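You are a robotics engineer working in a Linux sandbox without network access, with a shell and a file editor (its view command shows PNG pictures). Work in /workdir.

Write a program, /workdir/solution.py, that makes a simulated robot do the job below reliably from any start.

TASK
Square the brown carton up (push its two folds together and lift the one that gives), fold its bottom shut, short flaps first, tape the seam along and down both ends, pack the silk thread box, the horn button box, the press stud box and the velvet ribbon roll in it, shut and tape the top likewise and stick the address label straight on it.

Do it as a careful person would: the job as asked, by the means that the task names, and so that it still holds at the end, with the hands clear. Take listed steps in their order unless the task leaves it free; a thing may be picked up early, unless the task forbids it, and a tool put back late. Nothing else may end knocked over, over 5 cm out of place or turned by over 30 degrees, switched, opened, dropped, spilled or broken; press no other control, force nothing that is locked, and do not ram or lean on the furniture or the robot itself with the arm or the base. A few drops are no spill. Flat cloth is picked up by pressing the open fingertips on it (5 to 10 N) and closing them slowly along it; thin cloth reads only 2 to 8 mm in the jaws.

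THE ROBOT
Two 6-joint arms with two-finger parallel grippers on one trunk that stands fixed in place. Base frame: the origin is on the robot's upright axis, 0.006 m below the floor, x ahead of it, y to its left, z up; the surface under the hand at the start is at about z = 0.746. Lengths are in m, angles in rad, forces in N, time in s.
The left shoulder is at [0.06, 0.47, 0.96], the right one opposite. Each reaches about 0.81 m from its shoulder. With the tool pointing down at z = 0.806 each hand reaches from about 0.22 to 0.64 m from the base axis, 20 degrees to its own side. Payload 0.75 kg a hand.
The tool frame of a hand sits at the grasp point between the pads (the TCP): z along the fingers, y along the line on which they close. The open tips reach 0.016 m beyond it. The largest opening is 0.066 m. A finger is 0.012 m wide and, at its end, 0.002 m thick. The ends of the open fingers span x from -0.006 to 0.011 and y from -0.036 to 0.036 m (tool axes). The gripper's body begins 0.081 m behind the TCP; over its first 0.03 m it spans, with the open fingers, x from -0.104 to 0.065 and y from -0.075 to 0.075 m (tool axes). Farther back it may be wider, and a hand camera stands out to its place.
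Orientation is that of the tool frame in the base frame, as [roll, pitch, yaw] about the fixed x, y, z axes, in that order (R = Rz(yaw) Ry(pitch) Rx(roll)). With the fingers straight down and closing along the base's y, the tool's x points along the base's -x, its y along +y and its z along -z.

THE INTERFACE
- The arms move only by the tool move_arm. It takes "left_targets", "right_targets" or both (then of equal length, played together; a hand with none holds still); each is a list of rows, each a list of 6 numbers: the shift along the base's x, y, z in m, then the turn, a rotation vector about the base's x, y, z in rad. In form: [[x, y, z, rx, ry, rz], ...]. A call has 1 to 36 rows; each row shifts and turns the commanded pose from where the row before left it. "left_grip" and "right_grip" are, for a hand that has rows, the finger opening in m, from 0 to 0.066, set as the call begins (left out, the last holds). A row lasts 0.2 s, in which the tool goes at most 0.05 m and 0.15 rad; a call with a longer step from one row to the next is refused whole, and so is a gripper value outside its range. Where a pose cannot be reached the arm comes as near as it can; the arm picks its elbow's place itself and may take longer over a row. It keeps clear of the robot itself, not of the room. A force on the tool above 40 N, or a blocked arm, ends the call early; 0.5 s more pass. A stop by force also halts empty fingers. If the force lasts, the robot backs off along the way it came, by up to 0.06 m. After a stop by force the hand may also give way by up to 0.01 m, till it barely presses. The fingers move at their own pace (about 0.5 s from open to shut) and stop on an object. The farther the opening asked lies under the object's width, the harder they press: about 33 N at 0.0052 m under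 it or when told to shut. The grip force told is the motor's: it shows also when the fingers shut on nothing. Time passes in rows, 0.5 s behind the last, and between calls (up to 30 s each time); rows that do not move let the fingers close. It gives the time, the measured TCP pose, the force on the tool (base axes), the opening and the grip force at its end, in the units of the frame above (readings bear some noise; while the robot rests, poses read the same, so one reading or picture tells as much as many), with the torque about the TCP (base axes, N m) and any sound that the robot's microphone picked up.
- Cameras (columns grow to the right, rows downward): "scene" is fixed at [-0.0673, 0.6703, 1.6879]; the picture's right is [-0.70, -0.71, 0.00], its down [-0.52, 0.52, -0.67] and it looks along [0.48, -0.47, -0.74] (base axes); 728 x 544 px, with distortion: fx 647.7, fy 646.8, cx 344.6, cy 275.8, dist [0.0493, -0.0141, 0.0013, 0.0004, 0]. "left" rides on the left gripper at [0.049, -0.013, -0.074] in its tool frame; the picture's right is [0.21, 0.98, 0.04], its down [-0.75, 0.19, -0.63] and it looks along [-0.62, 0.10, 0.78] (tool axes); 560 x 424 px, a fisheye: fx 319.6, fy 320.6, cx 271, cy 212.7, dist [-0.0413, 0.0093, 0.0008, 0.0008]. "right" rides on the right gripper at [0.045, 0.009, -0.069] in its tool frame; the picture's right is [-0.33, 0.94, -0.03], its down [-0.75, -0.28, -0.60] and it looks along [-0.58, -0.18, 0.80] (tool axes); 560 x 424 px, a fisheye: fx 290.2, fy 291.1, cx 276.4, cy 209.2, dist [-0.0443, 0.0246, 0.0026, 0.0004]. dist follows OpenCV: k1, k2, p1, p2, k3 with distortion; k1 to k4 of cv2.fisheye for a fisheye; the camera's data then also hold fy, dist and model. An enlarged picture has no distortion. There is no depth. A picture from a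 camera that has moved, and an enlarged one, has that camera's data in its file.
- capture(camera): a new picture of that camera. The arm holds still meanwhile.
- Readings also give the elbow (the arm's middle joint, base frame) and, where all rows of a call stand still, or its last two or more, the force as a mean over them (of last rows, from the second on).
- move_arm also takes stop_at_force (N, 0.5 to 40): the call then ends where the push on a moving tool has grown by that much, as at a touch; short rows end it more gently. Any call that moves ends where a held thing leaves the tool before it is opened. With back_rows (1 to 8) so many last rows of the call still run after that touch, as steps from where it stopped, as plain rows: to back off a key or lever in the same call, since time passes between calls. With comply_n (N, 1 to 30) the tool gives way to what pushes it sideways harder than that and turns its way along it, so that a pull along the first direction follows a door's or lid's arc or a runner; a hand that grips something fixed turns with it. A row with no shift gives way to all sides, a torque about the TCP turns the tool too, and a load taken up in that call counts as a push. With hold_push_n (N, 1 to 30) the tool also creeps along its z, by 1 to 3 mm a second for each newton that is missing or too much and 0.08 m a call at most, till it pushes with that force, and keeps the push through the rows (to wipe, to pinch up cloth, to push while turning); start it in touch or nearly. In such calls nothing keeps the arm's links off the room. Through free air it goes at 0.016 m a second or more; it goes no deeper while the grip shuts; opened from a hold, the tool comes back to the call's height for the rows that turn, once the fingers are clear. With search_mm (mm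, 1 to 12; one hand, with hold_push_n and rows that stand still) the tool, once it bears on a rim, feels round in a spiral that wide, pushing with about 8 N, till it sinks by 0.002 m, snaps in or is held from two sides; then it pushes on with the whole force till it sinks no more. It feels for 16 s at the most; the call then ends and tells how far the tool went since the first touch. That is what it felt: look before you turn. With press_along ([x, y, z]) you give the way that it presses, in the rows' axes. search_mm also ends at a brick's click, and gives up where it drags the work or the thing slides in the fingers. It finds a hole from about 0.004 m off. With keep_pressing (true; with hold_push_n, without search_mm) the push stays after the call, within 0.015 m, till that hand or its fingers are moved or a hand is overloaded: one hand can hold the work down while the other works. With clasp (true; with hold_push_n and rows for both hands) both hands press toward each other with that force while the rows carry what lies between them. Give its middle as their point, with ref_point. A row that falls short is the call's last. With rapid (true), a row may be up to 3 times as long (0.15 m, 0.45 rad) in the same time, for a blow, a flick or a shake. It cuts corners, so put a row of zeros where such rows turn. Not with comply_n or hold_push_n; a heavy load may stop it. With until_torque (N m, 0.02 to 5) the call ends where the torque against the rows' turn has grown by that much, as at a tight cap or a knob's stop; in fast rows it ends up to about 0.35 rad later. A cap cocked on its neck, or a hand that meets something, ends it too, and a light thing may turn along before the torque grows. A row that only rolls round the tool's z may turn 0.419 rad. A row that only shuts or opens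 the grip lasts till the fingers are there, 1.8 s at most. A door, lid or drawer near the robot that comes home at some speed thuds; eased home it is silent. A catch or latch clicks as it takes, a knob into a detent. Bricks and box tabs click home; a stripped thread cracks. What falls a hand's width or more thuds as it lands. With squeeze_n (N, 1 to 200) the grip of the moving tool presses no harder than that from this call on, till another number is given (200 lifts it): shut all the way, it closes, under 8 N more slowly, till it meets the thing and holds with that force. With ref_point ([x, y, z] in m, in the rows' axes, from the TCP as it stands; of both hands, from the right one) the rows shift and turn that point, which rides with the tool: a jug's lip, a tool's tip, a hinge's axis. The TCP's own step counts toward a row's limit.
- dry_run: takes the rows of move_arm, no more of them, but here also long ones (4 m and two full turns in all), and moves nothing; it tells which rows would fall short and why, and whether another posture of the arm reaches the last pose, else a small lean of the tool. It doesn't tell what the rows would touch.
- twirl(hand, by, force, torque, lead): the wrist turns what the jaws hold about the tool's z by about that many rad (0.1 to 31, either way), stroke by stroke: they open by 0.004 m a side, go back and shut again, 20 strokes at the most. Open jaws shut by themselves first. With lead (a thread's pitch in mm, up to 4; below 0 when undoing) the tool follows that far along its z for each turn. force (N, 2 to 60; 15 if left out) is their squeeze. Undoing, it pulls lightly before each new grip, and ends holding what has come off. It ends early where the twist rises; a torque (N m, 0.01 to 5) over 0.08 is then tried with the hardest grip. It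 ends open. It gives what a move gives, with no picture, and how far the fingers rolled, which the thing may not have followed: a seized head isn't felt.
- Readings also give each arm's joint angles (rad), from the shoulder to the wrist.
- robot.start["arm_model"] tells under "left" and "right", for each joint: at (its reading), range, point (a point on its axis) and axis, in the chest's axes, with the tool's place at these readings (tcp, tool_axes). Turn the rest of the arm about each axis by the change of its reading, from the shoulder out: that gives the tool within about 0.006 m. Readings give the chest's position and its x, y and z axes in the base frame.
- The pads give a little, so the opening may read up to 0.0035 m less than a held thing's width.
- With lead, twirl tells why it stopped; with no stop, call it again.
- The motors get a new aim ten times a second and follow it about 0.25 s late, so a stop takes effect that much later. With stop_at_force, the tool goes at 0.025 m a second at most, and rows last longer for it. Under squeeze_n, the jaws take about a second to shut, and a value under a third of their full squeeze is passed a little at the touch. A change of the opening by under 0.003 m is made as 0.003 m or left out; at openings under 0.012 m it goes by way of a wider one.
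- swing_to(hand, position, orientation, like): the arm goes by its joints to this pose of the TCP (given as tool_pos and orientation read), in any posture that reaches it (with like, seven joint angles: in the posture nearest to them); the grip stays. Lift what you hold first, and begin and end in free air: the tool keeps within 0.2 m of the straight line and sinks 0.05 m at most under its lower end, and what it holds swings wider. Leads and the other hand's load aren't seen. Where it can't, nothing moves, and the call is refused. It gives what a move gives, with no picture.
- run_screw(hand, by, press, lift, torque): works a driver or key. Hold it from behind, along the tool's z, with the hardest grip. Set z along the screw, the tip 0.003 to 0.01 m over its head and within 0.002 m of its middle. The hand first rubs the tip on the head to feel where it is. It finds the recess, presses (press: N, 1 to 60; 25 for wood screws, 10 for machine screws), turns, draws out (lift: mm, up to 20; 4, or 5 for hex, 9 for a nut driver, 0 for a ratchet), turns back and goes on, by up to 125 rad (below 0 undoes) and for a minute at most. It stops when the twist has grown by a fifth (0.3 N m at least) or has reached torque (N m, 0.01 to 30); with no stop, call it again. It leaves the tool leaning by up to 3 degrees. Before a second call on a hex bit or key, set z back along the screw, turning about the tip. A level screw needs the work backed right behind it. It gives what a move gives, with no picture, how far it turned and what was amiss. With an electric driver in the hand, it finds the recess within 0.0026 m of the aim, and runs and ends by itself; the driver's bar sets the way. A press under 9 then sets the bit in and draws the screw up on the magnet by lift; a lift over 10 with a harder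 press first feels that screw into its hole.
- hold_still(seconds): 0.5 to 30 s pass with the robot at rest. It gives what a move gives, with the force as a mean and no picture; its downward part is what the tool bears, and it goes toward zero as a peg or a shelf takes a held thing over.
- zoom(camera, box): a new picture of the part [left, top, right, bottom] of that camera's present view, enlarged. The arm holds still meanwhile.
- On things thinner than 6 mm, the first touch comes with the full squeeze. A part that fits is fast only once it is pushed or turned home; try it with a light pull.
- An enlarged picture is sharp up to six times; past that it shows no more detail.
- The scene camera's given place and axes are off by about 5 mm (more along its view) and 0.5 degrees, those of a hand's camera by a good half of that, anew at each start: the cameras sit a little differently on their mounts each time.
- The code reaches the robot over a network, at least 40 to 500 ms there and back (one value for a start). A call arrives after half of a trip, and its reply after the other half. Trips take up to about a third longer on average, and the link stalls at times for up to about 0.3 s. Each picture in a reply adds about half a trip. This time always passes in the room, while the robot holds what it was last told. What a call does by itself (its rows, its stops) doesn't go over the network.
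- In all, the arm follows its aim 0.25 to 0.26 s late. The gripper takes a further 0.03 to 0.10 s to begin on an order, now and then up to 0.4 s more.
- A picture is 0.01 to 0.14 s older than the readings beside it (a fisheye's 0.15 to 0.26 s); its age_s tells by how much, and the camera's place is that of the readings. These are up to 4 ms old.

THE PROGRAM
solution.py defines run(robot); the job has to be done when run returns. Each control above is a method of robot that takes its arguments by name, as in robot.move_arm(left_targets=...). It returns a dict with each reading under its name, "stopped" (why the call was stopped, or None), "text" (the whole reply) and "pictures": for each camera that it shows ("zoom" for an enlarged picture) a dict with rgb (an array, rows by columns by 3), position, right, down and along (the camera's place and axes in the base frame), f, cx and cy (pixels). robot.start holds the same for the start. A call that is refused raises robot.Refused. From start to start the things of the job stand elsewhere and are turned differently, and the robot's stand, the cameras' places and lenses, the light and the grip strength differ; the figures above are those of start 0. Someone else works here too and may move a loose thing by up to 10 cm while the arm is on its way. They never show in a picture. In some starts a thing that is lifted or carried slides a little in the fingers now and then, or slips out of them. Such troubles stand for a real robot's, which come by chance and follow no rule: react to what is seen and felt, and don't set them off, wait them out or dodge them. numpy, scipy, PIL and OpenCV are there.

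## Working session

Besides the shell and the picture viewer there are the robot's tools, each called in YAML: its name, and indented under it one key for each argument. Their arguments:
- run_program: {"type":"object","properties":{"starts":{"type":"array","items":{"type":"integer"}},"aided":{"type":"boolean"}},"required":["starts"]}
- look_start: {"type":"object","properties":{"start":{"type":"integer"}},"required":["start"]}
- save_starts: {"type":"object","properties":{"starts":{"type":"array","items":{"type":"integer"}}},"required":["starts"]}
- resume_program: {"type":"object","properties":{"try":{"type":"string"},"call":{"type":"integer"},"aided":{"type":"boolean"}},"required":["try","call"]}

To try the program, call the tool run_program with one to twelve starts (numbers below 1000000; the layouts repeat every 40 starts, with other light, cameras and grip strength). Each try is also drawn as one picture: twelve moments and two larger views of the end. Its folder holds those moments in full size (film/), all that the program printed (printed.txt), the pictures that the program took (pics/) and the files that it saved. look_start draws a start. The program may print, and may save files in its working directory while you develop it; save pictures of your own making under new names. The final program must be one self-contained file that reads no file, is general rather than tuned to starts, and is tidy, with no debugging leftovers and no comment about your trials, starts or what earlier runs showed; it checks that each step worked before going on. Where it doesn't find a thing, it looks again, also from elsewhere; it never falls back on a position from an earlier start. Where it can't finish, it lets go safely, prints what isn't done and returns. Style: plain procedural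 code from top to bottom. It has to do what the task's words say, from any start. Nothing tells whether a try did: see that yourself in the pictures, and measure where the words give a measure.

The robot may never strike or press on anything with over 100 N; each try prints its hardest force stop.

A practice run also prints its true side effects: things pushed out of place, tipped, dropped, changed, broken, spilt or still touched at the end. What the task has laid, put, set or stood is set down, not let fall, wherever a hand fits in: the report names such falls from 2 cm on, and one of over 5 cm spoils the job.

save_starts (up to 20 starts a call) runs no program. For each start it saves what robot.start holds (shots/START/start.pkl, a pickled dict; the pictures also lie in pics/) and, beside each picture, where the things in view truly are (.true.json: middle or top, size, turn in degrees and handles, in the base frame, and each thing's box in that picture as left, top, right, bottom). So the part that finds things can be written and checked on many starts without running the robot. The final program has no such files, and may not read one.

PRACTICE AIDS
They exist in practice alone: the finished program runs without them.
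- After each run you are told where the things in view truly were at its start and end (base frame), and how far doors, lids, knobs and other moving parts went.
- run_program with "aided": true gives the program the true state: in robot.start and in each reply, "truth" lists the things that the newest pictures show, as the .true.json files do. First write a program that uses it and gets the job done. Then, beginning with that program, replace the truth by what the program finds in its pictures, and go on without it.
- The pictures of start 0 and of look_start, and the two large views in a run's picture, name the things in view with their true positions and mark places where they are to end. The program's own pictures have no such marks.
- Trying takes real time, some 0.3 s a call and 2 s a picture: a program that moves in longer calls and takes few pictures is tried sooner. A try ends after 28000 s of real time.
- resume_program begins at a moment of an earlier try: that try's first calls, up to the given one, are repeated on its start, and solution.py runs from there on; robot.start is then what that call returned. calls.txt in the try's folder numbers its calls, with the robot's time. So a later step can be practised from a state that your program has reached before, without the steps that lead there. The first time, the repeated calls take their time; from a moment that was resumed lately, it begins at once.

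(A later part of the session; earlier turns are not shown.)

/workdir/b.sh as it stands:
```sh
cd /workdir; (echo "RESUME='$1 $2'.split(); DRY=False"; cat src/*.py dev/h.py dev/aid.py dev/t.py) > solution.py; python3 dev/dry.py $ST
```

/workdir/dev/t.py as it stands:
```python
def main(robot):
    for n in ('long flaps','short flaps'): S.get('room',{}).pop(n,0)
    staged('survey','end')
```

```bash
cd /workdir && sed -n 1,290p src/4_sight.py
```

```text
# ---------------------------------------------------------------- cameras
# S["errors"] has, for each camera, its shift and turn on its mount; for a hand's camera there follow
# its arm's joint offsets and the shift and turn of that arm's base.

PART = {"left": slice(0, 18), "right": slice(18, 36), "scene": slice(36, 42)}
ARM_SPREAD = np.array([3, 3, 3, 4, 4, 4, 15, 7, 7, 35, 30, 30, 3, 2, 2, 5, 6, 1]) / 1000
ERROR_SPREAD = np.r_[ARM_SPREAD, ARM_SPREAD, [0.007] * 3, [0.009] * 3]
STRAY = np.repeat([0.0007, 0.002], 3)


def note_errors(errors):
    S["errors"] = errors
    for side in SIDES:
        e = errors[PART[side]]
        ZERO[side], BASE[side] = e[6:12], (SHOULDER[side] + e[12:15], rot(e[15:]))


def placed(camera, errors):
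    """A camera with the place and axes that follow from these errors."""
    name, (p, m), (o, b) = camera["name"], camera["mount"], (np.zeros(3), np.eye(3))
    e = errors[PART[name]]
    if name in SIDES:
        o, b = chain(camera["joints"] + e[6:12], SHOULDER[name] + e[12:15], rot(e[15:]))[2:]
    return dict(camera, position=o + b @ (p + e[:3]), axes=b @ rot(e[3:6]) @ m)


def prepared(name, picture):
    """A picture with its camera's true place, its slopes of brightness, and what the robot hides in it."""
    p, m = np.array(picture["position"]), np.column_stack([picture[axis] for axis in ("right", "down", "along")])
    camera = dict(picture, name=name, mount=(p, m), robot=STAND + [upper_arm(side, joints(side)) for side in SIDES])
    free = np.ones(picture["rgb"].shape[:2], np.float32)
    for side in SIDES:
        if side != name:
            camera["robot"] += arm_blocks(side, joints(side), width(side))
            continue
        o, b = as_read(side, joints(side))
        camera.update(mount=((p - o) @ b, b.T @ m), joints=joints(side) - ZERO[side])
        for finger in np.split(fingers(width(side)), 2):
            cv2.fillConvexPoly(free, cv2.convexHull(project(dict(camera, axes=m), o + finger @ b.T).astype(np.int32)), 0)
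    camera["free"] = cv2.erode(free, np.ones((13, 13)), borderValue=0)
    camera["shade"] = np.log(cv2.GaussianBlur(np.float32(picture["rgb"]), (0, 0), 1.0) + 15)
    camera["slopes"] = [cv2.Sobel(camera["shade"], -1, *order) / 8 * camera["free"][..., None] for order in ((1, 0), (0, 1))]
    return placed(camera, S["errors"])


def look(*names, at=None, span=0.2):
    """New pictures of these cameras, and an enlarged one of the scene round a point if it is in view."""
    wait(0.5)
    cameras = [prepared(name, S["robot"].capture(camera=name)["pictures"][name]) for name in names]
    if at is not None:
        scene = S["scene"]
        size, middle = np.array(scene["free"].shape[::-1]), project(scene, at)
        half = size / size[1] * min(size[1] / 2, span * scene["f"] / np.linalg.norm(at - scene["position"]))
        if np.all(middle > 0) and np.all(middle < size):
            middle = np.clip(middle, half, size - half)
            box = np.r_[middle - half, middle + half].astype(int).tolist()
            cameras.append(prepared("scene", S["robot"].zoom(camera="scene", box=box)["pictures"]["zoom"]))
    return cameras


def project(camera, points):
    x, y, z = np.moveaxis((points - camera["position"]) @ camera["axes"], -1, 0)
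    k = camera.get("dist")
    if camera.get("model") == "fisheye":
        r = np.hypot(x, y) + 1e-12
        t = np.minimum(np.arctan2(r, z), 1.5)
        s = t * (1 + k[0] * t ** 2 + k[1] * t ** 4 + k[2] * t ** 6 + k[3] * t ** 8) / r
        x, y = x * s, y * s
    else:
        x, y = x / np.maximum(z, 1e-3), y / np.maximum(z, 1e-3)
        if k is not None:
            r = np.minimum(x * x + y * y, 1.2)
            s = 1 + k[0] * r + k[1] * r ** 2 + k[4] * r ** 3
            x, y = x * s + 2 * k[2] * x * y + k[3] * (r + 2 * x * x), y * s + k[2] * (r + 2 * y * y) + 2 * k[3] * x * y
    return np.stack([camera["cx"] + camera["f"] * x, camera["cy"] + camera.get("fy", camera["f"]) * y], -1)


def sample(image, pixels):
    return cv2.remap(image, pixels.astype(np.float32), None, cv2.INTER_LINEAR)


# ---------------------------------------------------------------- fitting edges to pictures
# Edges are an array of short strokes, each a pair of points.

RED, BLUE = 0, 2


def strokes(*chains):
    """Edges along chains of corners, which are given in mm."""
    found = []
    for corners in map(np.array, chains):
        for a, b in zip(corners, corners[1:]):
            n = max(1, round(np.linalg.norm(b - a) / 7))
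            found.append((a + np.outer((np.arange(n) + 0.5) / n, b - a))[:, None] + np.outer([0, 1], unit(b - a)))
    return np.vstack(found) / 1000


def hidden(eye, points, blocks):
    """Which points lie behind blocks."""
    if not blocks:
        return np.zeros(len(points), bool)
    c, m, half = (np.array(v) for v in zip(*blocks))
    start, ray = (eye - c[:, None]) @ m, (points - eye) @ m + 1e-12
    ends = (-half[:, None] - start) / ray, (half[:, None] - start) / ray
    enter, leave = np.minimum(*ends).max(-1), np.maximum(*ends).min(-1)
    return ((enter < leave) & (leave > 0) & (enter < 1 - 0.007 / np.linalg.norm(points - eye, axis=1))).any(0)


def in_view(camera, points, blocks):
    free = sample(camera["free"], project(camera, points)[None])[0] > 0.9
    return free & ~hidden(camera["position"], points, [*blocks, *camera["robot"]])


def trace(camera, edges):
    """Where strokes lie in a picture, and their normals there."""
    pixels, ahead = project(camera, edges).swapaxes(0, 1)
    return pixels, (ahead - pixels)[:, ::-1] * [-1, 1] / np.linalg.norm(ahead - pixels, axis=1, keepdims=True)


def crossings(camera, pixels, normals, reach, rising):
    """How clearly an edge crosses each normal, from 0 to 1, at each pixel within reach.
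    If a colour channel is named as rising, it must get brighter along the normal."""
    places = pixels[:, None] + normals[:, None] * np.arange(-reach, reach + 1)[:, None]
    gx, gy = (sample(slope, places) for slope in camera["slopes"])
    nx, ny = normals.T[..., None, None]
    across, along = gx * nx + gy * ny, gy * nx - gx * ny
    steep = np.abs(across).max(-1) if rising is None else across[..., rising]
    clear = np.maximum(steep - 1.5 * np.abs(along).max(-1), 0) * (steep >= ndimage.maximum_filter1d(steep, 3))
    return clear / (clear + (0.04 if rising else 0.012))


def fit(model, mean, cov, rising=None, rounds=3):
    """Bring edges onto those in the pictures. model(values) lists (camera, edges, hiding blocks) for each picture;
    mean and cov tell what is known of the values. Gives the new mean and cov, and how clearly each stroke was found."""
    root, random, n = np.linalg.cholesky(cov), np.random.default_rng(0), len(mean)
    u, info, found = np.zeros(n), np.eye(n), np.zeros(1)
    for scope, thin in ((1, 3), (0.3, 1), (0.1, 1))[:rounds]:
        views, *nudged = (model(mean + root @ (u + d)) for d in np.vstack([np.zeros(n), np.eye(n) * 0.01]))
        rows, traced = [], []
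        for i, (camera, edges, blocks) in enumerate(views):
            seen = np.flatnonzero(in_view(camera, edges[::thin, 0], blocks)) * thin
            if len(seen):
                pixels, normals = trace(camera, edges[seen])
                rows.append(np.column_stack([((project(v[i][0], v[i][1][seen, 0]) - pixels) * normals).sum(1) * 100 for v in nudged]))
                traced.append((camera, pixels, normals))
        if not rows:
            break
        slope = np.vstack(rows)
        reach = int(min(90, 8 + 2.5 * scope * np.percentile(np.linalg.norm(slope, axis=1), 90)))
        clear = np.vstack([crossings(*t, reach, rising) for t in traced])
        peaks = np.argsort(-clear)[:, :8]
        clear, peaks = np.take_along_axis(clear, peaks, 1), peaks - reach
        steps, each = np.arange(-reach, reach + 1)[:, None], np.arange(len(slope))
        tries = random.normal(0, scope, (2000, n)) * np.linspace(0, 1.6, 2000)[:, None] ** 0.5

        def look_up(table):
            return table[each, np.clip(np.rint(tries @ slope.T), -reach, reach).astype(int) + reach]

        for blur, keep in ((reach / 10 + 1.5, 40), (reach / 25 + 1.5, 16), (1.2, 8)):
            near = clear[:, None] * np.exp(-0.5 * np.float32((peaks[:, None] - steps) / blur) ** 2)
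            pull, weight = np.take_along_axis(peaks, near.argmax(2), 1), near.max(2)
            weight[:, [0, -1]] = 0
            for _ in range(4):
                tries = tries[np.argsort(((tries + u) ** 2).sum(1) - 2 * look_up(weight).sum(1))[:keep]]
                weighted = look_up(weight)[:, None] * slope.T / (2 * blur) ** 2
                infos = weighted @ slope + np.eye(n)
                tries = np.linalg.solve(infos, weighted @ look_up(pull)[..., None] - u[:, None])[..., 0]
        u, info, found = u + tries[0], infos[0], look_up(weight)[0]
    return mean + root @ u, root @ np.linalg.inv(info) @ root.T, found


def oblong(x, y, z, middle=(0, 0)):
    return [(middle[0] + i * x, middle[1] + j * y, z) for i, j in ((1, 1), (-1, 1), (-1, -1), (1, -1), (1, 1))]


def circle(radius, z, middle=(0, 0)):
    return [(middle[0] + radius * math.cos(a), middle[1] + radius * math.sin(a), z) for a in np.linspace(0, 2 * np.pi, 37)]


def put(edges, o, m):
    return o + edges @ m.T


# These two have the dark board to their left. The flat carton is counted from the middle of its left fold.
BOARD_EDGES = strokes(oblong(*BOARD * 1000, 0), oblong(*BOARD * 1000, -12))
FLAT_EDGES = strokes([(126, -4, 6), (126, -146, 8)], [(126.5, -154, 13), (126.5, -356, 13)], [(0, 1.5, 7), (46, 1.5, 7)],
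                     [(54, -2.3, 7.5), (120, -2.3, 7.5)], [(120, -357, 13), (54, -357, 13)], [(46, -361, 12.5), (0, -361, 12.5)],
                     [(120, -147.3, 12.5), (54, -147.3, 12.5)], [(54, -152.6, 13), (120, -152.6, 13)])
FLAT_EDGES = np.vstack([FLAT_EDGES, FLAT_EDGES[:, ::-1] * [-1, 1, 1]])


def standing(v):
    """A place and level axes from x, y, z and a turn."""
    return np.array(v[:3]), rot(Z * v[3])


def best_fit(model, seeds, cov, rising=None):
    """The best fit from several first guesses."""
    fits = sorted((fit(model, seed, cov, rising, 1) for seed in seeds), key=lambda f: -(f[2] - 0.2).sum())
    return max((fit(model, f[0], cov, rising) for f in fits[:3]), key=lambda f: (f[2] - 0.2).sum())


def match(views):
    """How well edges lie on those in the pictures as they are. Of strokes that cover each other only one counts."""
    total = 0.0
    for camera, edges, blocks in views:
        seen = in_view(camera, edges[:, 0], blocks)
        if seen.any():
            pixels, normals = trace(camera, edges[seen])
            i, j = KDTree(pixels).query_pairs(7, output_type="ndarray").T
            covered = j[(j - i > 3) & (np.abs(((pixels[i] - pixels[j]) * normals[i]).sum(1)) < 3) & (np.abs((normals[i] * normals[j]).sum(1)) > 0.95)]
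            gains = crossings(camera, pixels, normals, 3, None)[:, 1:-1].max(1) - 0.25
            total += gains.sum() - gains[np.unique(covered)].clip(0).sum()
    return total


# ---------------------------------------------------------------- finding things
# A shape gives a thing's edges and blocks from its x, y, z, turn and further values.
# A hue is a direction in the plane of red against green and blue against green.

EYE, GAZE = np.array([0.045, 0, -0.087]), unit([-0.45, 0, 0.9])
HUES = dict(zip(GOODS, np.array([(0.22, 0.3), (-0.24, -0.33), (-0.12, 0.26), (0.8, -0.15)])))
CREAM = np.array([0.04, -0.11])
HUB = np.array([0.036, 0.0087, 0])
GUN_EDGES = strokes(circle(54.2, 54.3, HUB * 1000), circle(37.8, 54.3, HUB * 1000), oblong(65, 11, 42.8, (-87, -17.7)))
LABEL_EDGES = strokes(oblong(57, 38, 0))
FLAP_EDGES = [strokes([(0, -y, 4), (0, -y, 75), (0, y, 75), (0, y, 4)]) for y in (104, 74)]
WALL_EDGES = [[strokes([(1, -y, z), (1, y, z), (1, y, -low), (1, -y, -low)]) for y, z, low in walls]
              for walls in (((107, 50.5, 52), (77, 46.5, 50)), ((107, 50.5, 125.5), (77, 46.5, 123)))]


def watch(side, target, far, turn=0, tilts=(20, 10, 30, 0)):
    """Take a free hand to where its camera sees a point from its own side."""
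    heading = heading_of(target - SHOULDER[side]) + turn
    poses = ((target - m @ (EYE + GAZE * (far + more)), m) for more in (0, 0.06, -0.06, 0.12) for m in (
        tool(tilt, heading + swing, 0) for swing, tilt in product((0, 20, -20, 40, -40), tilts)))
    travel(side, [choose("look", poses, lambda at: margin(side, [at], 0.066, beside=resting(other(side))))], 0.066)


def rest(*sides):
    """Take hands out of the way, to where they overlook the work place."""
    for side in sides:
        watch(side, S["place"][0] + Z * 0.02, 0.55 if side == "left" else 0.38)


def chroma(camera, points):
    shade = sample(camera["shade"], project(camera, points))
    return shade[..., ::2] - shade[..., 1:2] - S["cast"][camera["name"]]


def tinted(camera, points, hue):
    tint = chroma(camera, points)
    return tint @ unit(hue) > np.maximum(0.45 * np.linalg.norm(hue), 0.9 * np.linalg.norm(tint, axis=2))


def cream_tops(cameras, hue, around, blocks):
    """The likeliest places, level with a point and round it, of a cream top on something that has a hue."""
    grid = around + np.moveaxis(np.mgrid[-0.3:0.3:0.005, -0.6:0.6:0.005, :1], 0, -1)[:, :, 0]
    cream, tint = np.zeros((2, *grid.shape[:2]))
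    for camera in cameras:
        seen = in_view(camera, grid.reshape(-1, 3), blocks).reshape(tint.shape)
        bright = sample(camera["shade"], project(camera, grid))[..., 1] > np.percentile(camera["shade"][..., 1], 99) - 0.5
        cream += seen & bright & (np.linalg.norm(chroma(camera, grid) - CREAM, axis=2) < 0.16)
        tint += seen & ~bright & tinted(camera, grid, hue)
    cream = ndimage.gaussian_filter(cream, 3.5) - ndimage.gaussian_filter(cream, 8)
    votes = cream * np.minimum(ndimage.gaussian_filter(tint, 5), 0.1)
    peaks = (cream == ndimage.maximum_filter(cream, 7)) & (votes > 0.001)
    return grid[peaks][np.argsort(-votes[peaks])[:4]]


def round_about(mean):
    return [np.r_[mean[:4] + [x, y, 0, turn], mean[4:]] for x, y, turn in
            product(np.arange(-0.09, 0.1, 0.045), np.arange(-0.09, 0.1, 0.045), (-0.25, 0, 0.25))]


def shown(cameras, shape, blocks):
    """The model of a shape in pictures, among other blocks."""
    def model(v):
        edges, own = shape(v)
        return [(camera, edges, [*own, *blocks]) for camera in cameras]
    return model


def looks(what, target, *sides, span=0.2):
    """Pictures of a place: first from where the hands are, then with these free hands taken elsewhere."""
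    yield look(*SIDES, at=target, span=span)
    for far, turn in ((0.3, 0), (0.36, 40), (0.42, -40)):
        for side in sides:
```

```bash
cd /workdir && sed -n 291,561p src/4_sight.py
```

```text
            watch(side, target, far + 0.12 * (len(sides) - 1) * (side == "left"), turn)
        yield look(*SIDES, at=target, span=span + 0.1)
    raise Trouble(f"the {what} can't be found")


def locate(what, shape, mean, spread, least, own, *sides, rising=None):
    """Fit a shape where it is thought to be, or else round about; own names its blocks in the room."""
    for cameras in looks(what, shape(mean)[0].mean((0, 1)), *sides):
        for seeds in ([mean], round_about(mean)):
            v, _, found = best_fit(shown(cameras, shape, blocks_but("leaflet", "board", *own)), seeds, np.diag(spread) ** 2, rising)
            if found.mean() > least and len(found) > 30:
                return v


def table_model(cameras, flat):
    """The board, and the flat carton if asked, as the cameras see them. The values are the errors,
    the board's place and turn, the carton's x, y and turn, and a stray shift and turn of the camera."""
    def model(v):
        edges = [put(BOARD_EDGES, *standing(v[42:46]))] + [put(FLAT_EDGES, *standing(v[[46, 47, 44, 48]]))] * flat
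        errors = v[:42] + np.tile(np.r_[v[49:], np.zeros(12)], 3)[:42]
        board = block(*standing(v[42:46]), (-179, -429, -12), (179, 429, 0))
        return [(placed(camera, errors), np.vstack(edges), [board]) for camera in cameras]
    return model


def find_board():
    """First values for the table's model, from a look over the whole table."""
    middle = np.array([0.45, -0.2, 0.752])
    cov = np.diag(np.r_[ERROR_SPREAD, 0.025, 0.025, 0.01, 0.05, 0.02, 0.02, 0.08, STRAY] ** 2)
    watch("left", middle + Y * 0.25, 0.45, tilts=(0, 10))
    watch("right", middle - Y * 0.05, 0.5, -30, (0, 10))
    for cameras in looks("board with the flat carton", middle, *SIDES, span=1):
        seeds = (np.r_[S["errors"], middle + [x, y, 0], turn, np.zeros(9)] for x, y, turn in
                 product(np.arange(-0.09, 0.1, 0.06), np.arange(-0.3, 0.25, 0.06), np.arange(-0.3, 0.31, 0.12)))
        v = best_fit(table_model(cameras, False), seeds, cov, RED)[0]
        o, b = standing(v[42:46])
        seeds = (np.r_[v[:46], seed[[0, 1, 3]], v[49:]] for seed in round_about(np.r_[o + b[:, 1] * 0.18, v[45]]))
        v, _, found = best_fit(table_model(cameras, True), seeds, cov, RED)
        if found.mean() > 0.45:
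            return np.r_[S["errors"], v[42:]], cov, cameras


def viewing_poses(side):
    """A round of very different postures in which a hand's camera sees the flat carton."""
    o, k = S["flat"]
    random, found = np.random.default_rng(1), []
    for _ in range(3000):
        m = tool(*random.uniform([0, -180, -180], [85, 180, 180]))
        p = o - k[:, 1] * random.uniform(*((0, 0.1) if side == "left" else (0.1, 0.3))) - m @ (EYE + GAZE * random.uniform(0.27, 0.42))
        if len(found) < 60 and (m @ GAZE)[2] < -0.6 and p[2] > o[2] + 0.13 and margin(side, [(p, m)], 0.066, beside=resting(other(side))) > 0.02:
            found.append(postures(side, [(p, m)])[1][0])
    picked = [S[side]["q"]]
    for _ in range(9):
        picked.append(max(found, key=lambda q: np.linalg.norm((q - picked) * [2, 2, 2, 1, 1, 0.5], axis=1).min()))
    return [forward(side, q)[2:] for q in sorted(picked[1:], key=lambda q: q[5])]


def survey():
    """Find the board, and learn the errors of cameras and arms from many views of it."""
    def note_table():
        note_errors(v[:42])
        o, b = S["board"] = standing(v[42:46])
        S["flat"] = standing(v[[46, 47, 44, 48]])
        S["room"].update(board=[block(o, b, (-200, -600, -100), (600, 600, 0))],
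                         leaflet=[block(o + b @ [0.2, 0, -0.012], b @ spin(Y, 30), (0, -280, 0), (100, 340, 300))])

    def learn(cameras):
        new = fit(table_model(cameras, True), np.r_[v[:49], 0 * STRAY], block_diag(cov[:49, :49], np.diag(STRAY ** 2)), RED)
        return new[:2] if new[2].mean() > 0.35 else (v, cov)

    note_errors(np.zeros(42))
    S["scene"] = prepared("scene", S["robot"].start["pictures"]["scene"])
    S["room"] = {"board": [block(np.zeros(3), np.eye(3), (200, -900, 600), (900, 600, 850))]}
    v, cov, cameras = find_board()
    for camera in cameras[1::-1]:
        v, cov = learn([camera])
    note_table()
    o, b = S["board"]
    for side in SIDES[::-1]:
        travel(other(side), [(SHOULDER[other(side)] * [5, 1.2, 1.1], tool(0, 0, 0))])
        for i, at in enumerate(viewing_poses(side)):
            travel(side, [at])
            own, *enlarged = look(side, at=None if i % 3 else o + b[:, 1] * (i - 3) * 0.09, span=0.25)
            v, cov = learn([own])
            cameras += enlarged
    v, cov = learn(cameras[2:])
    note_table()
    S["scene"], *cameras = (placed(camera, v) for camera in (S["scene"], *cameras[:3]))
    bare = put(strokes(oblong(160, 410, 0))[:, 0], *S["board"])
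    S["cast"] = dict.fromkeys(PART, 0)
    for camera in cameras:
        S["cast"][camera["name"]] = np.median(chroma(camera, bare[None, in_view(camera, bare, [])])[0], axis=0)


def values(o, m):
    return np.r_[o, heading_of(m[:, 1]) * DEG - np.pi / 2]


def find_flat():
    S["flat"] = standing(locate("flat carton", lambda v: (put(FLAT_EDGES, *standing(v)), []), values(*S["flat"]),
                                [0.015, 0.015, 0.0005, 0.08], 0.45, CARTON, "right", rising=RED))
    S["room"]["walls"] = [flat_block(*S["flat"])]


def find_gun():
    """Find the tape gun's roll, and then which way its handle points."""
    def shape(v):
        return put(GUN_EDGES - HUB, *standing(v)), []

    g, k = S["gun"]
    mean, cov = values(ground(g + k @ HUB), k), np.diag([0.015, 0.015, 0.002, 0.1]) ** 2
    for cameras in looks("tape gun", g + Z * 0.05, "right"):
        model = shown(cameras, shape, blocks_but("leaflet", "board", "gun"))
        for seeds in ([mean], round_about(mean)):
            v = best_fit(model, seeds, cov)[0]
            v, _, found = best_fit(model, [np.r_[ground(v[:3]), v[3] + turn] for turn in np.arange(0, 6.1, 0.3)], cov)
            if found.mean() > 0.58 and len(found) > 60:
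                hub, k = standing(v)
                return note_lying_gun(ground(hub) - k @ HUB, k)


def find_roller():
    """See how the tape gun sits in the jaws. Gives its shift and turn there."""
    def shape(v):
        roll = [(HUB + Z * 0.027, spin(Z, turn), np.array([0.039, 0.039, 0.025])) for turn in (0, 30, 60)]
        return put(put(GUN_EDGES, *gun_in_jaws(v)), *pose("right")), moved(moved(roll, *gun_in_jaws(v)), *pose("right"))

    held, S["held"]["right"] = S["held"]["right"], []
    model = shown(look("right", at=pose("right")[0] - Z * 0.07), shape, [])
    S["held"]["right"] = held
    for shifts, swivels in (([0], range(-18, 19, 6)), (np.arange(-0.024, 0.025, 0.012), range(-40, 41, 10))):
        v, _, found = best_fit(model, [np.r_[x, 0, z, Y * swivel * DEG] for x, z, swivel in product(shifts, shifts, swivels)],
                               np.diag([0.004, 0.001, 0.004, 0.02, 0.06, 0.02]) ** 2)
        if found.mean() > 0.55:
            note_gun(*gun_in_jaws(v))
            return v
    raise Trouble("the tape gun can't be seen in the hand")


def label_shape(v):
    return put(LABEL_EDGES[:, ::-1], *standing(v)), []


def label_at(o, m, sides, under):
    """By how many degrees the label is turned from these axes, if it is seen at about this place."""
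    model = shown(look(*sides, at=o), label_shape, blocks_but("leaflet", "board", *under))
    v, _, found = fit(model, values(o, m), np.diag([0.012, 0.012, 0.001, 0.1]) ** 2, BLUE)
    return heading_of(standing(v)[1][:, 0] @ m) if found.mean() > 0.48 and len(found) > 20 else None


def find_label():
    S["label"] = standing(locate("address label", label_shape, values(*S["label"]),
                                 [0.015, 0.015, 0.001, 0.08], 0.45, ["label", "feeder"], "left", rising=BLUE))
    S["room"].update(feeder=[block(*S["label"], (-38, -60, -75), (85, 60, 1))], label=[block(*S["label"], (-58, -38, -3), (57, 38, 2))])


def find_good(name, side):
    """Find one of the goods by its cream top, fit its outline, and make sure by the colour of its sides."""
    half = np.array(GOODS[name]) / 2
    x, y, z = half * [1, 1, 2]
    if "roll" in name:
        edges, waist = strokes(circle(x, z), circle(x, 0)), strokes(circle(x, z / 2))
        cores = [(Z * z / 2, spin(Z, a), half * [0.72, 0.72, 1]) for a in (0, 30, 60)]
    else:
        edges = strokes(oblong(x, y, z), oblong(0.9 * x, 0.73 * y, z), oblong(x, y, 0), *zip(oblong(x, y, 0)[1:], oblong(x, y, z)[1:]))
        waist, cores = strokes(oblong(x, y, z / 2)), [(Z * z / 2, np.eye(3), half)]

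    def shape(v):
        return put(edges * v[4], *standing(v)), moved([(c * v[4] / 1000, k, h * v[4] / 1000) for c, k, h in cores], *standing(v))

    def has_hue(v):
        points = put(waist[:, 0] * v[4], *standing(v))
        seen = np.concatenate([tinted(camera, points[None], HUES[name])[0, in_view(camera, points, blocks + shape(v)[1])] for camera in cameras])
        return seen.sum() > 1 + 0.2 * len(seen)

    last = [c for c, _, _ in S["room"].pop(name, [])]
    around = ground(last[0] if last else S["label"][0] - X * 0.08) + Z * z / 1000
    blocks = blocks_but("leaflet", "board")
    cov = np.diag([0.01, 0.01, 0.002, 0.001 if "roll" in name else 0.15, 0.04]) ** 2
    for cameras in looks(name, around, side):
        for spot in [*cream_tops(cameras, HUES[name], around, blocks), *last]:
            seeds = [np.r_[ground(spot), turn, 1] for turn in np.arange(0, 3, 9 if "roll" in name else 0.4)]
            v, _, found = best_fit(shown(cameras, shape, blocks), seeds, cov)
            if found.mean() > 0.57 and len(found) > 30 and has_hue(v):
                o, k = standing(v)
                S["room"][name] = [(o + Z * z * v[4] / 2000, k, half * v[4] / 1000)]
                return


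def find_goods():
    """Find those of the goods whose places aren't known."""
    for name in GOODS:
        if name not in S["room"] and name not in S["packed"]:
            find_good(name, "left")


def tube_shape(c, k, shear, flaps, bottom_open):
    """Edges and thin blocks of the carton with its upper flaps at these angles."""
    edges, blocks = [], []
    for i, angle in enumerate(flaps):
        o, m = wall_frame(c, k, i, shear)
        hinge, axes = o + m[:, 2] * HINGE[i % 2], m @ spin(Y, -angle)
        wide, high = 1000 * HALF[1 - i % 2], 1000 * HINGE[i % 2]
        edges += [put(FLAP_EDGES[i % 2], hinge, axes), put(WALL_EDGES[bottom_open][i % 2], o, m)]
        blocks += [block(hinge, axes, (-0.2, 4 - wide, 1), (0.2, wide - 4, 73)),
                   block(o, m, (-0.2, -wide, -high - 73 * bottom_open), (0.2, wide, high))]
    return np.vstack(edges), blocks


def find_lying():
    """Find the opened carton as it lies on its lower long wall."""
    o, k = S["flat"]

    def lying(v):
        c, m = standing(v)
        return c + m @ spin(X, -v[4]) @ Z * HALF[0], m @ spin(Y, -90), v[4]

    def shape(v):
        return tube_shape(*lying(v), v[5:], True)

    seeds = [np.r_[values(o + k @ [0, y - HALF[1], CARD / 2], k), shear, 0, 0, 0, 0]
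             for y, shear in product(np.arange(-0.08, 0.09, 0.04), range(-15, 61, 15))]
    for cameras in looks("opened carton", lying(seeds[0])[0] + k[:, 1] * 0.08, *SIDES):
        v, _, found = best_fit(shown(cameras, shape, blocks_but("leaflet", "board", *CARTON)), seeds,
                               np.diag([0.02, 0.02, 0.0005, 0.12, 8, 4, 4, 4, 4]) ** 2)
        if found.mean() > 0.35:
            return lying(v)


def find_carton(*free):
    """Find the standing carton and the angles of its upper flaps."""
    c, k = S["carton"]
    bottom_open = bool(c[2] - S["board"][0][2] > 0.09)
    spread = np.array([0.015, 0.015, 0.0005, 0.1, 6 if bottom_open else 1, *(1 if angle > 85 else 10 for angle in S["flaps"])])
    mean = np.r_[values(c, k), S["shear"], S["flaps"]]
    for cameras in looks("carton", c + Z * 0.02, *free):
        model = shown(cameras, lambda v: tube_shape(*standing(v), v[4], v[5:], bottom_open), blocks_but("leaflet", "board", *CARTON))
        for seeds in ([mean], round_about(mean)):
            v = best_fit(model, seeds, np.diag(spread) ** 2)[0]
            for i in () if S["taped"] else (7, 5, 6, 8):
                v[i] = max([v[i], *range(-78, 95, 2)], key=lambda angle: match(model(np.r_[v[:i], angle, v[i + 1:]]))
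                           - (0.4 if mean[i] > 80 else 0.05) * min(abs(angle - mean[i]), 40))
            v, _, found = fit(model, v, np.diag(np.r_[spread[:5] / 3, 2, 2, 2, 2]) ** 2)
            if found.mean() > 0.35:
                return note_carton(np.r_[v[:2], c[2]], standing(v)[1], [90] * 4 if S["taped"] else v[5:], v[4])


def gun_in_jaws(v):
    """The gun's place and axes in the hand, once it has shifted and turned about the pads."""
    axes = rot(v[3:]) @ GUN_GRASP.T
    return v[:3] - TIP - axes @ (HANDLE - GUN_GRASP @ TIP), axes


def note_gun(g, axes):
    S["roller"], S["room"]["gun"] = (g + axes @ ROLLER, axes), []
    S["load"]["right"], S["held"]["right"] = "gun", gun_blocks(g, axes)


def seen_tape(cameras):
    """How much more orange than the card beside it the seam is, from 35 mm down one end to as far down the other."""
    c, k = S["carton"]
    end = HALF[1] + CARD / 2
    stops = [(sign * end, LID - down, sign * Y) for sign, down in product((-1, 1), (0.013, 0.024, 0.035))]
    stops += [(y, LID, Z) for y in np.linspace(-0.095, 0.095, 11)]
    found = []
    for y, z, normal in stops:
        points = c + np.array([(x, y, z) for x in (-0.01, -0.005, 0.005, 0.01, -0.055, -0.045, 0.045, 0.055)]) @ k.T
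        tints = [chroma(camera, points[None])[0] @ [0.5, -0.85] for camera in cameras
                 if unit(camera["position"] - points[0]) @ k @ normal > 0.25 and in_view(camera, points, blocks_but("leaflet", "board", *CARTON)).all()]
        found.append(max((tint[:4].mean() - tint[4:].mean() for tint in tints), default=np.nan))
    return np.array(found)
```

```bash
cd /workdir && cat g.sh k.sh s.sh; echo; C=220 sh g.sh 099_2 440 612 | cut -c1-260 | tail -120
```

```text
# sh g.sh RUN_startN  [from to]   events only, or all calls in a range
cd /workdir; f=runs/$(echo $1 | sed 's/_/_start/')/printed.txt
if [ -n "$2" ]; then grep -v '^ *$' $f | awk -v a=$2 -v b=$3 '$1~/^[0-9]+$/{n=$1} n>=a&&n<=b'; else grep -v '^ *$' $f | grep -vE 'TIGHT.*: [0-9]' | grep -E '^[^0-9]|stopped|REACH|thud|snap|force|left the' | sed -E 's/\|.*//' | grep -E "${G:-.}"; fi | sed -E 's/ [BFLR][BT]=(89|90)//g; s/ +/ /g; s/\[ /[/g; s/W90 //; s/ t90//; s/ g0.0//g; s/ [01]d//g' | cut -c1-${C:-170}
# sh k.sh RUN starts...   compact events
cd /workdir; n=$1; shift; for r in "$@"; do echo; echo "== $r"; G="STAGE|Trouble|REACH|thud|tape|DRAG|SLIDE|ASIDE|roller|END|GAVE|File|Error|_at${X:+|$X}" C=90 sh g.sh ${n}_$r | sed -E 's/; the commanded.*//; s/stopped in row/row/; s/Trouble:/!/; s/STAGE ([a-z0-9]*) at /\U\1 /; s/ +$//; s/^ //' | uniq -c | sed -E 's/^ *1 //; s/^ *([0-9]+) /\1x /' | tr '\n' ';'; done
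# sh s.sh RUN FIRST LAST  (resume at a stage)   |  ST=n sh s.sh - survey LAST
cd /workdir; echo "def main(robot):
    for n in ('long flaps','short flaps'): S.get('room',{}).pop(n,0)
    staged('$2','${3:-end}')" > dev/t.py
if [ "$1" = - ]; then sh b.sh; else r=$(basename $(ls -d runs/$1* | head -1)); n=$(grep "STAGE $2 at" runs/$r/printed.txt | awk '{print $4}'); echo "resume $r $n"; sh b.sh $r $n; fi

440 R[330 -153 784] e[0 1 0] F[1 2 2] g45.9 
441 R[329 -152 784] e[-1 2 0] F[1 1 2] g57.8 
442 R[341 -167 975] e[2 -1 1] F[1 0 -5] g57.8 
STAGE press at 442
443 R[243 -313 1095] e[3 0 0] F[4 3 5] g65.9 
 carton q0.59/971 [0,1] 2 at [-9,9] 1 sh 1 fl -36 -24 -32 -34 
448 L[477 258 836] e[0 -1 1] F[0 0 3] g65.9 
 good q0.71/142 press [-3,1,2] 0 [-2,-1,-1] t 0 
453 L[476 258 798] e[1 0 2] F[3 -1 2] g65.9 
454 L[476 258 767] e[0 0 1] F[2 -2 3] g65.9 
455 L[474 259 766] e[-1 1 -1] F[0 0 2] g40.2 
456 L[476 258 836] e[1 0 -1] F[-2 1 -5] g40.2 
457 L[271 8 819] e[-1 -1 0] F[1 -1 2] g40.2 
458 L[270 8 771] e[-2 -2 4] F[0 -1 8] g40.2 
459 L[269 9 766] e[-3 -1 -1] F[0 1 3] g52.4 
460 L[274 15 838] e[3 0 0] F[0 1 -4] g52.4 
461 L[245 111 1210] e[0 -1 -2] F[0 0 -5] g65.9 
462 R[267 10 837] e[1 2 2] F[1 2 2] g65.9 
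 good q0.73/100 press [0,1,1] 0 [0,0,0] t 0 
467 R[269 9 796] e[1 0 1] F[0 2 3] g65.9 
468 R[273 6 763] e[0 -3 -3] F[-3 -8 3] g65.9 
469 R[273 7 763] e[0 -2 -3] F[-2 -6 2] g40.2 
Trouble: stopped in row 7 (right hand): the held thing left the tool; the commanded pose is now the measured one
470 R[266 11 835] e[0 0 0] F[0 1 0] stopped in row 7 (right hand): the held thing left the tool; the commanded pose is now the measured one 
472 R[266 11 835] e[0 0 0] F[1 2 0] g11.9 
473 R[255 11 921] e[-1 0 -3] F[0 -1 -5] g11.9 
475 L[244 112 1210] e[-1 1 -1] F[-2 6 -8] g65.9 
476 R[254 11 919] e[0 0 -1] F[0 0 3] g11.9 
478 R[242 -312 1095] e[2 0 0] F[3 4 4] g65.6 
 carton q0.59/969 [0,0] 2 at [-9,9] 1 sh 1 fl -36 -24 -33 -34 
483 R[263 11 836] e[2 0 0] F[1 1 2] g65.6 
 good q0.68/105 press [-1,1,0] 1 [1,1,0] t 0 
488 R[262 9 796] e[1 -1 1] F[1 2 4] g65.6 
489 R[266 8 764] e[0 -2 -1] F[-2 -4 2] g65.6 
490 R[267 9 764] e[1 -1 -1] F[-3 -7 1] g40.2 
 TIGHT pack the press stud box: 5 (0s)
491 R[259 11 834] e[-2 1 -1] F[1 -1 -6] g40.2 
492 R[374 -212 974] e[1 0 2] F[1 0 1] g40.2 
493 R[378 -220 833] e[0 0 1] F[1 2 2] g40.2 
494 R[381 -224 785] e[0 0 3] F[0 0 8] g40.2 
495 R[382 -223 782] e[0 1 -1] F[1 1 2] g52.1 | c[448,-125,809] y-54 BT=-31 FT=-34 LT=-25 RT=-32 
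496 R[372 -211 973] e[0 1 1] F[0 0 -5] g52.1 
STAGE velvet at 496
497 R[241 -312 1095] e[0 1 0] F[3 4 5] g65.9 
 carton q0.59/975 [0,0] 2 at [-9,9] 1 sh 1 fl -36 -24 -33 -34 
502 L[243 112 1210] e[0 0 -1] F[-2 2 -1] g65.9 
503 L[372 130 841] e[0 -1 3] F[2 -2 3] g65.9 
508 L[273 237 922] e[0 -1 0] F[5 -5 0] g65.9 
 good q0.85/71 velve [-2,0,1] 0 [1,1,0] t 0 
513 L[374 131 800] e[0 0 3] F[-6 6 0] g65.9 
514 L[374 131 797] e[0 0 -1] F[-7 7 2] g65.9 
515 L[374 130 767] e[0 -1 -1] F[1 -2 3] g65.9 
516 L[372 133 763] e[-2 2 -5] F[-3 3 3] 
517 L[372 133 763] e[-2 3 -5] F[-2 2 1] g65.6 
518 L[374 132 836] e[0 1 -1] F[-1 1 -5] g65.6 
519 L[374 131 838] e[0 1 0] F[-1 2 -5] g65.6 
 good q0.71/54 velve [-2,0,1] 0 [0,0,0] t 0 
524 L[301 174 838] e[0 -2 -1] F[6 -8 -2] g65.6 
529 L[209 287 923] e[0 -1 0] F[3 -7 0] g65.6 
 good q0.89/75 velve [-2,-1,0] 0 [1,1,0] t 0 
534 L[302 175 799] e[0 -1 1] F[-5 6 1] g65.6 
535 L[303 175 769] e[1 -1 1] F[1 -2 4] g65.6 
536 L[302 175 767] e[1 -1 0] F[0 0 6] g49.4 
537 L[302 176 837] e[0 0 0] F[0 1 -6] g49.4 
538 L[271 10 823] e[-1 0 1] F[-4 8 1] g49.4 
539 L[270 9 771] e[-2 0 0] F[1 -2 4] g49.4 
540 L[270 10 770] e[-2 0 -1] F[1 -2 3] g61.6 
541 L[273 16 842] e[1 1 0] F[-1 1 -5] g61.6 
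542 L[243 111 1210] e[-1 -1 -2] F[0 1 -4] g65.9 
543 R[269 15 839] e[-1 1 1] F[-5 -13 -2] g65.9 
548 R[223 -100 945] e[1 0 -1] F[4 8 1] g65.9 
 good q0.79/115 velve [0,0,3] 0 [1,1,0] t 0 
553 R[268 16 805] e[-2 2 5] F[-6 -12 2] g65.9 | c[464,-140,850] y-80 BT=-31 FT=-34 LT=-98 RT=-32 
554 R[271 14 800] e[1 1 -1] F[-6 -13 2] g65.9 | c[464,-142,852] y-81 BT=-31 FT=-34 LT=-99 RT=-32 
555 R[275 14 787] e[5 6 17] F[1 9 23] g65.6 | c[486,-115,870] y-69 t87 BT=-31 FT=-34 LT=-72 RT=-32 
556 R[289 10 788] e[19 2 17] 3d F[4 -1 17] | c[475,-103,873] y-68 BT=-31 FT=-34 LT=-50 RT=-32 
557 R[274 14 786] e[4 6 15] 2d F[2 10 20] g65.9 | c[492,-109,873] y-70 BT=-31 FT=-34 LT=-54 RT=-32 
558 R[271 14 839] e[1 1 -1] F[-1 0 -4] g65.9 | c[523,-194,809] y-70 BT=-31 FT=-34 LT=-52 RT=-32 
559 R[271 14 840] e[1 0 0] F[0 0 -4] g65.9 
564 R[222 -98 945] e[0 2 -1] F[3 8 1] g65.9 
 good q0.72/120 velve [0,0,3] 0 [1,1,0] t 0 
569 R[262 7 802] e[0 0 2] F[-5 -12 0] g65.9 
570 R[262 2 771] e[0 0 0] F[0 1 3] g65.9 
571 R[263 0 769] e[1 -2 -2] F[-1 -1 3] g48.9 
 TIGHT pack the velvet ribbon roll: 3 (0s)
572 R[262 8 841] e[0 1 1] F[0 0 -4] g48.9 
573 R[431 -174 972] e[-1 -1 -1] F[8 8 1] g48.9 
574 R[437 -181 834] e[0 0 1] F[2 2 5] g48.9 | c[521,-195,813] y-70 t91 BT=-35 FT=-34 LT=-52 RT=-32 
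575 R[452 -179 814] e[12 7 31] 4d F[0 -1 33] g48.9 | c[518,-196,820] y-70 t94 BT=-35 FT=-34 LT=-52 RT=-32 
Trouble: stopped in row 1 (right hand): the force on the tool passed its limit at 58 N (the readings are from after the stop); the commanded pose is now the measured one
576 R[449 -180 805] e[0 0 0] F[-2 -1 4] g61.0 stopped in row 1 (right hand): the force on the tool passed its limit at 58 N (the readings are from after the stop); the commanded pose is now the measured one | c[512,-200,
578 R[426 -184 888] e[0 0 -3] F[0 -1 -5] g61.0 | c[504,-197,809] y-68 BT=-31 FT=-34 LT=-53 RT=-32 
580 L[243 112 1210] e[-1 1 0] F[-2 6 -8] g65.9 
581 R[426 -185 888] e[0 0 0] F[0 2 2] g61.0 
582 R[240 -313 1094] e[0 0 -1] F[4 3 4] g65.9 
 carton q0.54/1089 [1,0] 2 at [38,-46] -13 sh 0 fl -36 -53 -33 -32 
Trouble: there is no room to take the velvet ribbon roll
588 R[239 -314 1094] e[-1 -1 -1] F[4 2 2] g65.9 
590 L[243 112 1210] e[-1 1 0] F[-2 5 -7] g65.9 
591 R[239 -314 1094] e[-1 -1 -1] F[4 3 4] g65.9 
 carton q0.55/1089 [1,-1] 2 at [38,-47] -13 sh -1 fl -36 -53 -33 -31 
Trouble: there is no room to take the velvet ribbon roll
597 R[239 -314 1094] e[-1 -1 -1] F[4 2 2] g65.9 
599 L[243 112 1210] e[-1 1 0] F[-2 5 -7] g65.9 
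600 R[239 -314 1094] e[-1 -1 -1] F[4 3 3] g65.9 
 carton q0.56/1086 [1,-1] 2 at [38,-47] -13 sh -1 fl -36 -54 -33 -31 
Trouble: there is no room to take the velvet ribbon roll
606 R[239 -314 1094] e[-1 -1 -1] F[4 3 3] g65.9 
GAVE UP velvet
608 L[243 112 1210] e[-1 1 0] F[-2 5 -7] g65.9 
END 608 1290
```

```bash
cd /workdir && C=200 sh g.sh 099_4 503 580 | cut -c1-200 | head -50
```

```text
503 R[386 -241 776] e[-1 0 -1] F[-2 -1 5] g38.2 
504 R[387 -241 774] e[0 1 -3] F[-3 -1 3] g50.2 
505 R[379 -227 970] e[0 3 3] F[0 0 -5] g50.2 
STAGE velvet at 505
506 R[241 -312 1097] e[0 2 3] F[3 3 4] g65.9 
 carton q0.57/1067 [0,0] 1 at [-1,-8] -1 sh 1 fl -28 -25 -32 -30 
511 L[487 -2 828] e[0 5 -3] F[-2 2 2] g65.9 
 good q0.92/52 velve [1,0,-1] 0 [2,2,-1] t 0 
516 L[487 -3 783] e[-1 6 -6] F[-10 8 3] g65.9 
517 L[489 -11 791] e[1 -2 2] F[-7 6 0] g65.9 
518 L[485 -9 787] e[-3 0 -3] F[8 -8 -2] g65.9 
519 L[494 -23 771] e[1 -2 9] F[-12 16 9] g65.9 
520 L[495 -24 770] e[2 -3 7] F[1 -1 3] g53.1 
521 L[489 -8 830] e[1 1 0] F[1 0 -4] g53.1 
522 L[363 22 817] e[-2 2 -4] F[5 -8 -4] g53.1 
523 L[367 19 771] e[2 -1 2] F[2 0 8] g52.9 
524 L[366 21 765] e[1 1 -4] F[1 0 5] g64.5 
525 L[354 25 833] e[0 0 -6] F[-1 2 -4] g64.5 
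526 L[245 111 1208] e[0 0 -4] F[2 0 -4] g64.5 
527 R[362 22 840] e[2 -2 3] F[-8 -13 1] g65.9 
532 R[287 -99 924] e[0 2 1] F[3 7 0] g65.9 
 good q0.86/89 velve [1,1,1] 0 [3,3,0] t 0 
Trouble: stopped in row 13 (right hand): the force on the tool passed its limit at 41 N (the readings are from after the stop); the commanded pose is now the measured one
537 R[351 -5 865] e[0 0 0] F[8 11 3] g65.9 stopped in row 13 (right hand): the force on the tool passed its limit at 41 N (the readings are from after the stop); the commanded pose is now the measured
539 R[340 -9 957] e[-3 -2 3] F[1 1 -5] g65.9 | W87 c[496,5,810] y-27 BT=-30 FT=-25 LT=-22 RT=-30 
541 L[246 111 1208] e[0 0 0] F[-1 2 -2] g64.5 
542 R[339 -9 956] e[-1 0 -3] F[-1 -2 2] g65.9 
543 R[241 -313 1095] e[1 1 0] F[4 3 4] g65.9 
 carton q0.58/949 [0,0] 0 at [68,115] 29 sh 2 fl -27 -23 -31 -30 
Trouble: there is no room to take the velvet ribbon roll
549 R[240 -313 1094] e[0 0 -1] F[3 3 4] g65.9 
551 L[246 111 1208] e[0 0 0] F[-1 2 -2] g64.5 
552 R[240 -313 1094] e[0 0 -1] F[3 3 5] g65.9 
 carton q0.57/1001 [0,0] 1 at [68,116] 28 sh 2 fl -27 -23 -31 -30 
Trouble: there is no room to take the velvet ribbon roll
558 R[241 -314 1094] e[0 0 -1] F[4 2 4] g65.9 
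560 L[246 111 1208] e[0 0 0] F[-1 2 -3] g64.5 
561 R[241 -314 1094] e[0 0 -1] F[3 3 4] g65.9 
 carton q0.56/997 [0,0] 0 at [68,116] 28 sh 2 fl -28 -23 -31 -30 
Trouble: there is no room to take the velvet ribbon roll
567 R[241 -314 1094] e[0 0 -1] F[3 3 4] g65.9 
GAVE UP velvet
569 L[246 111 1208] e[0 0 0] F[-1 2 -3] g64.5 
END 569 1200
```

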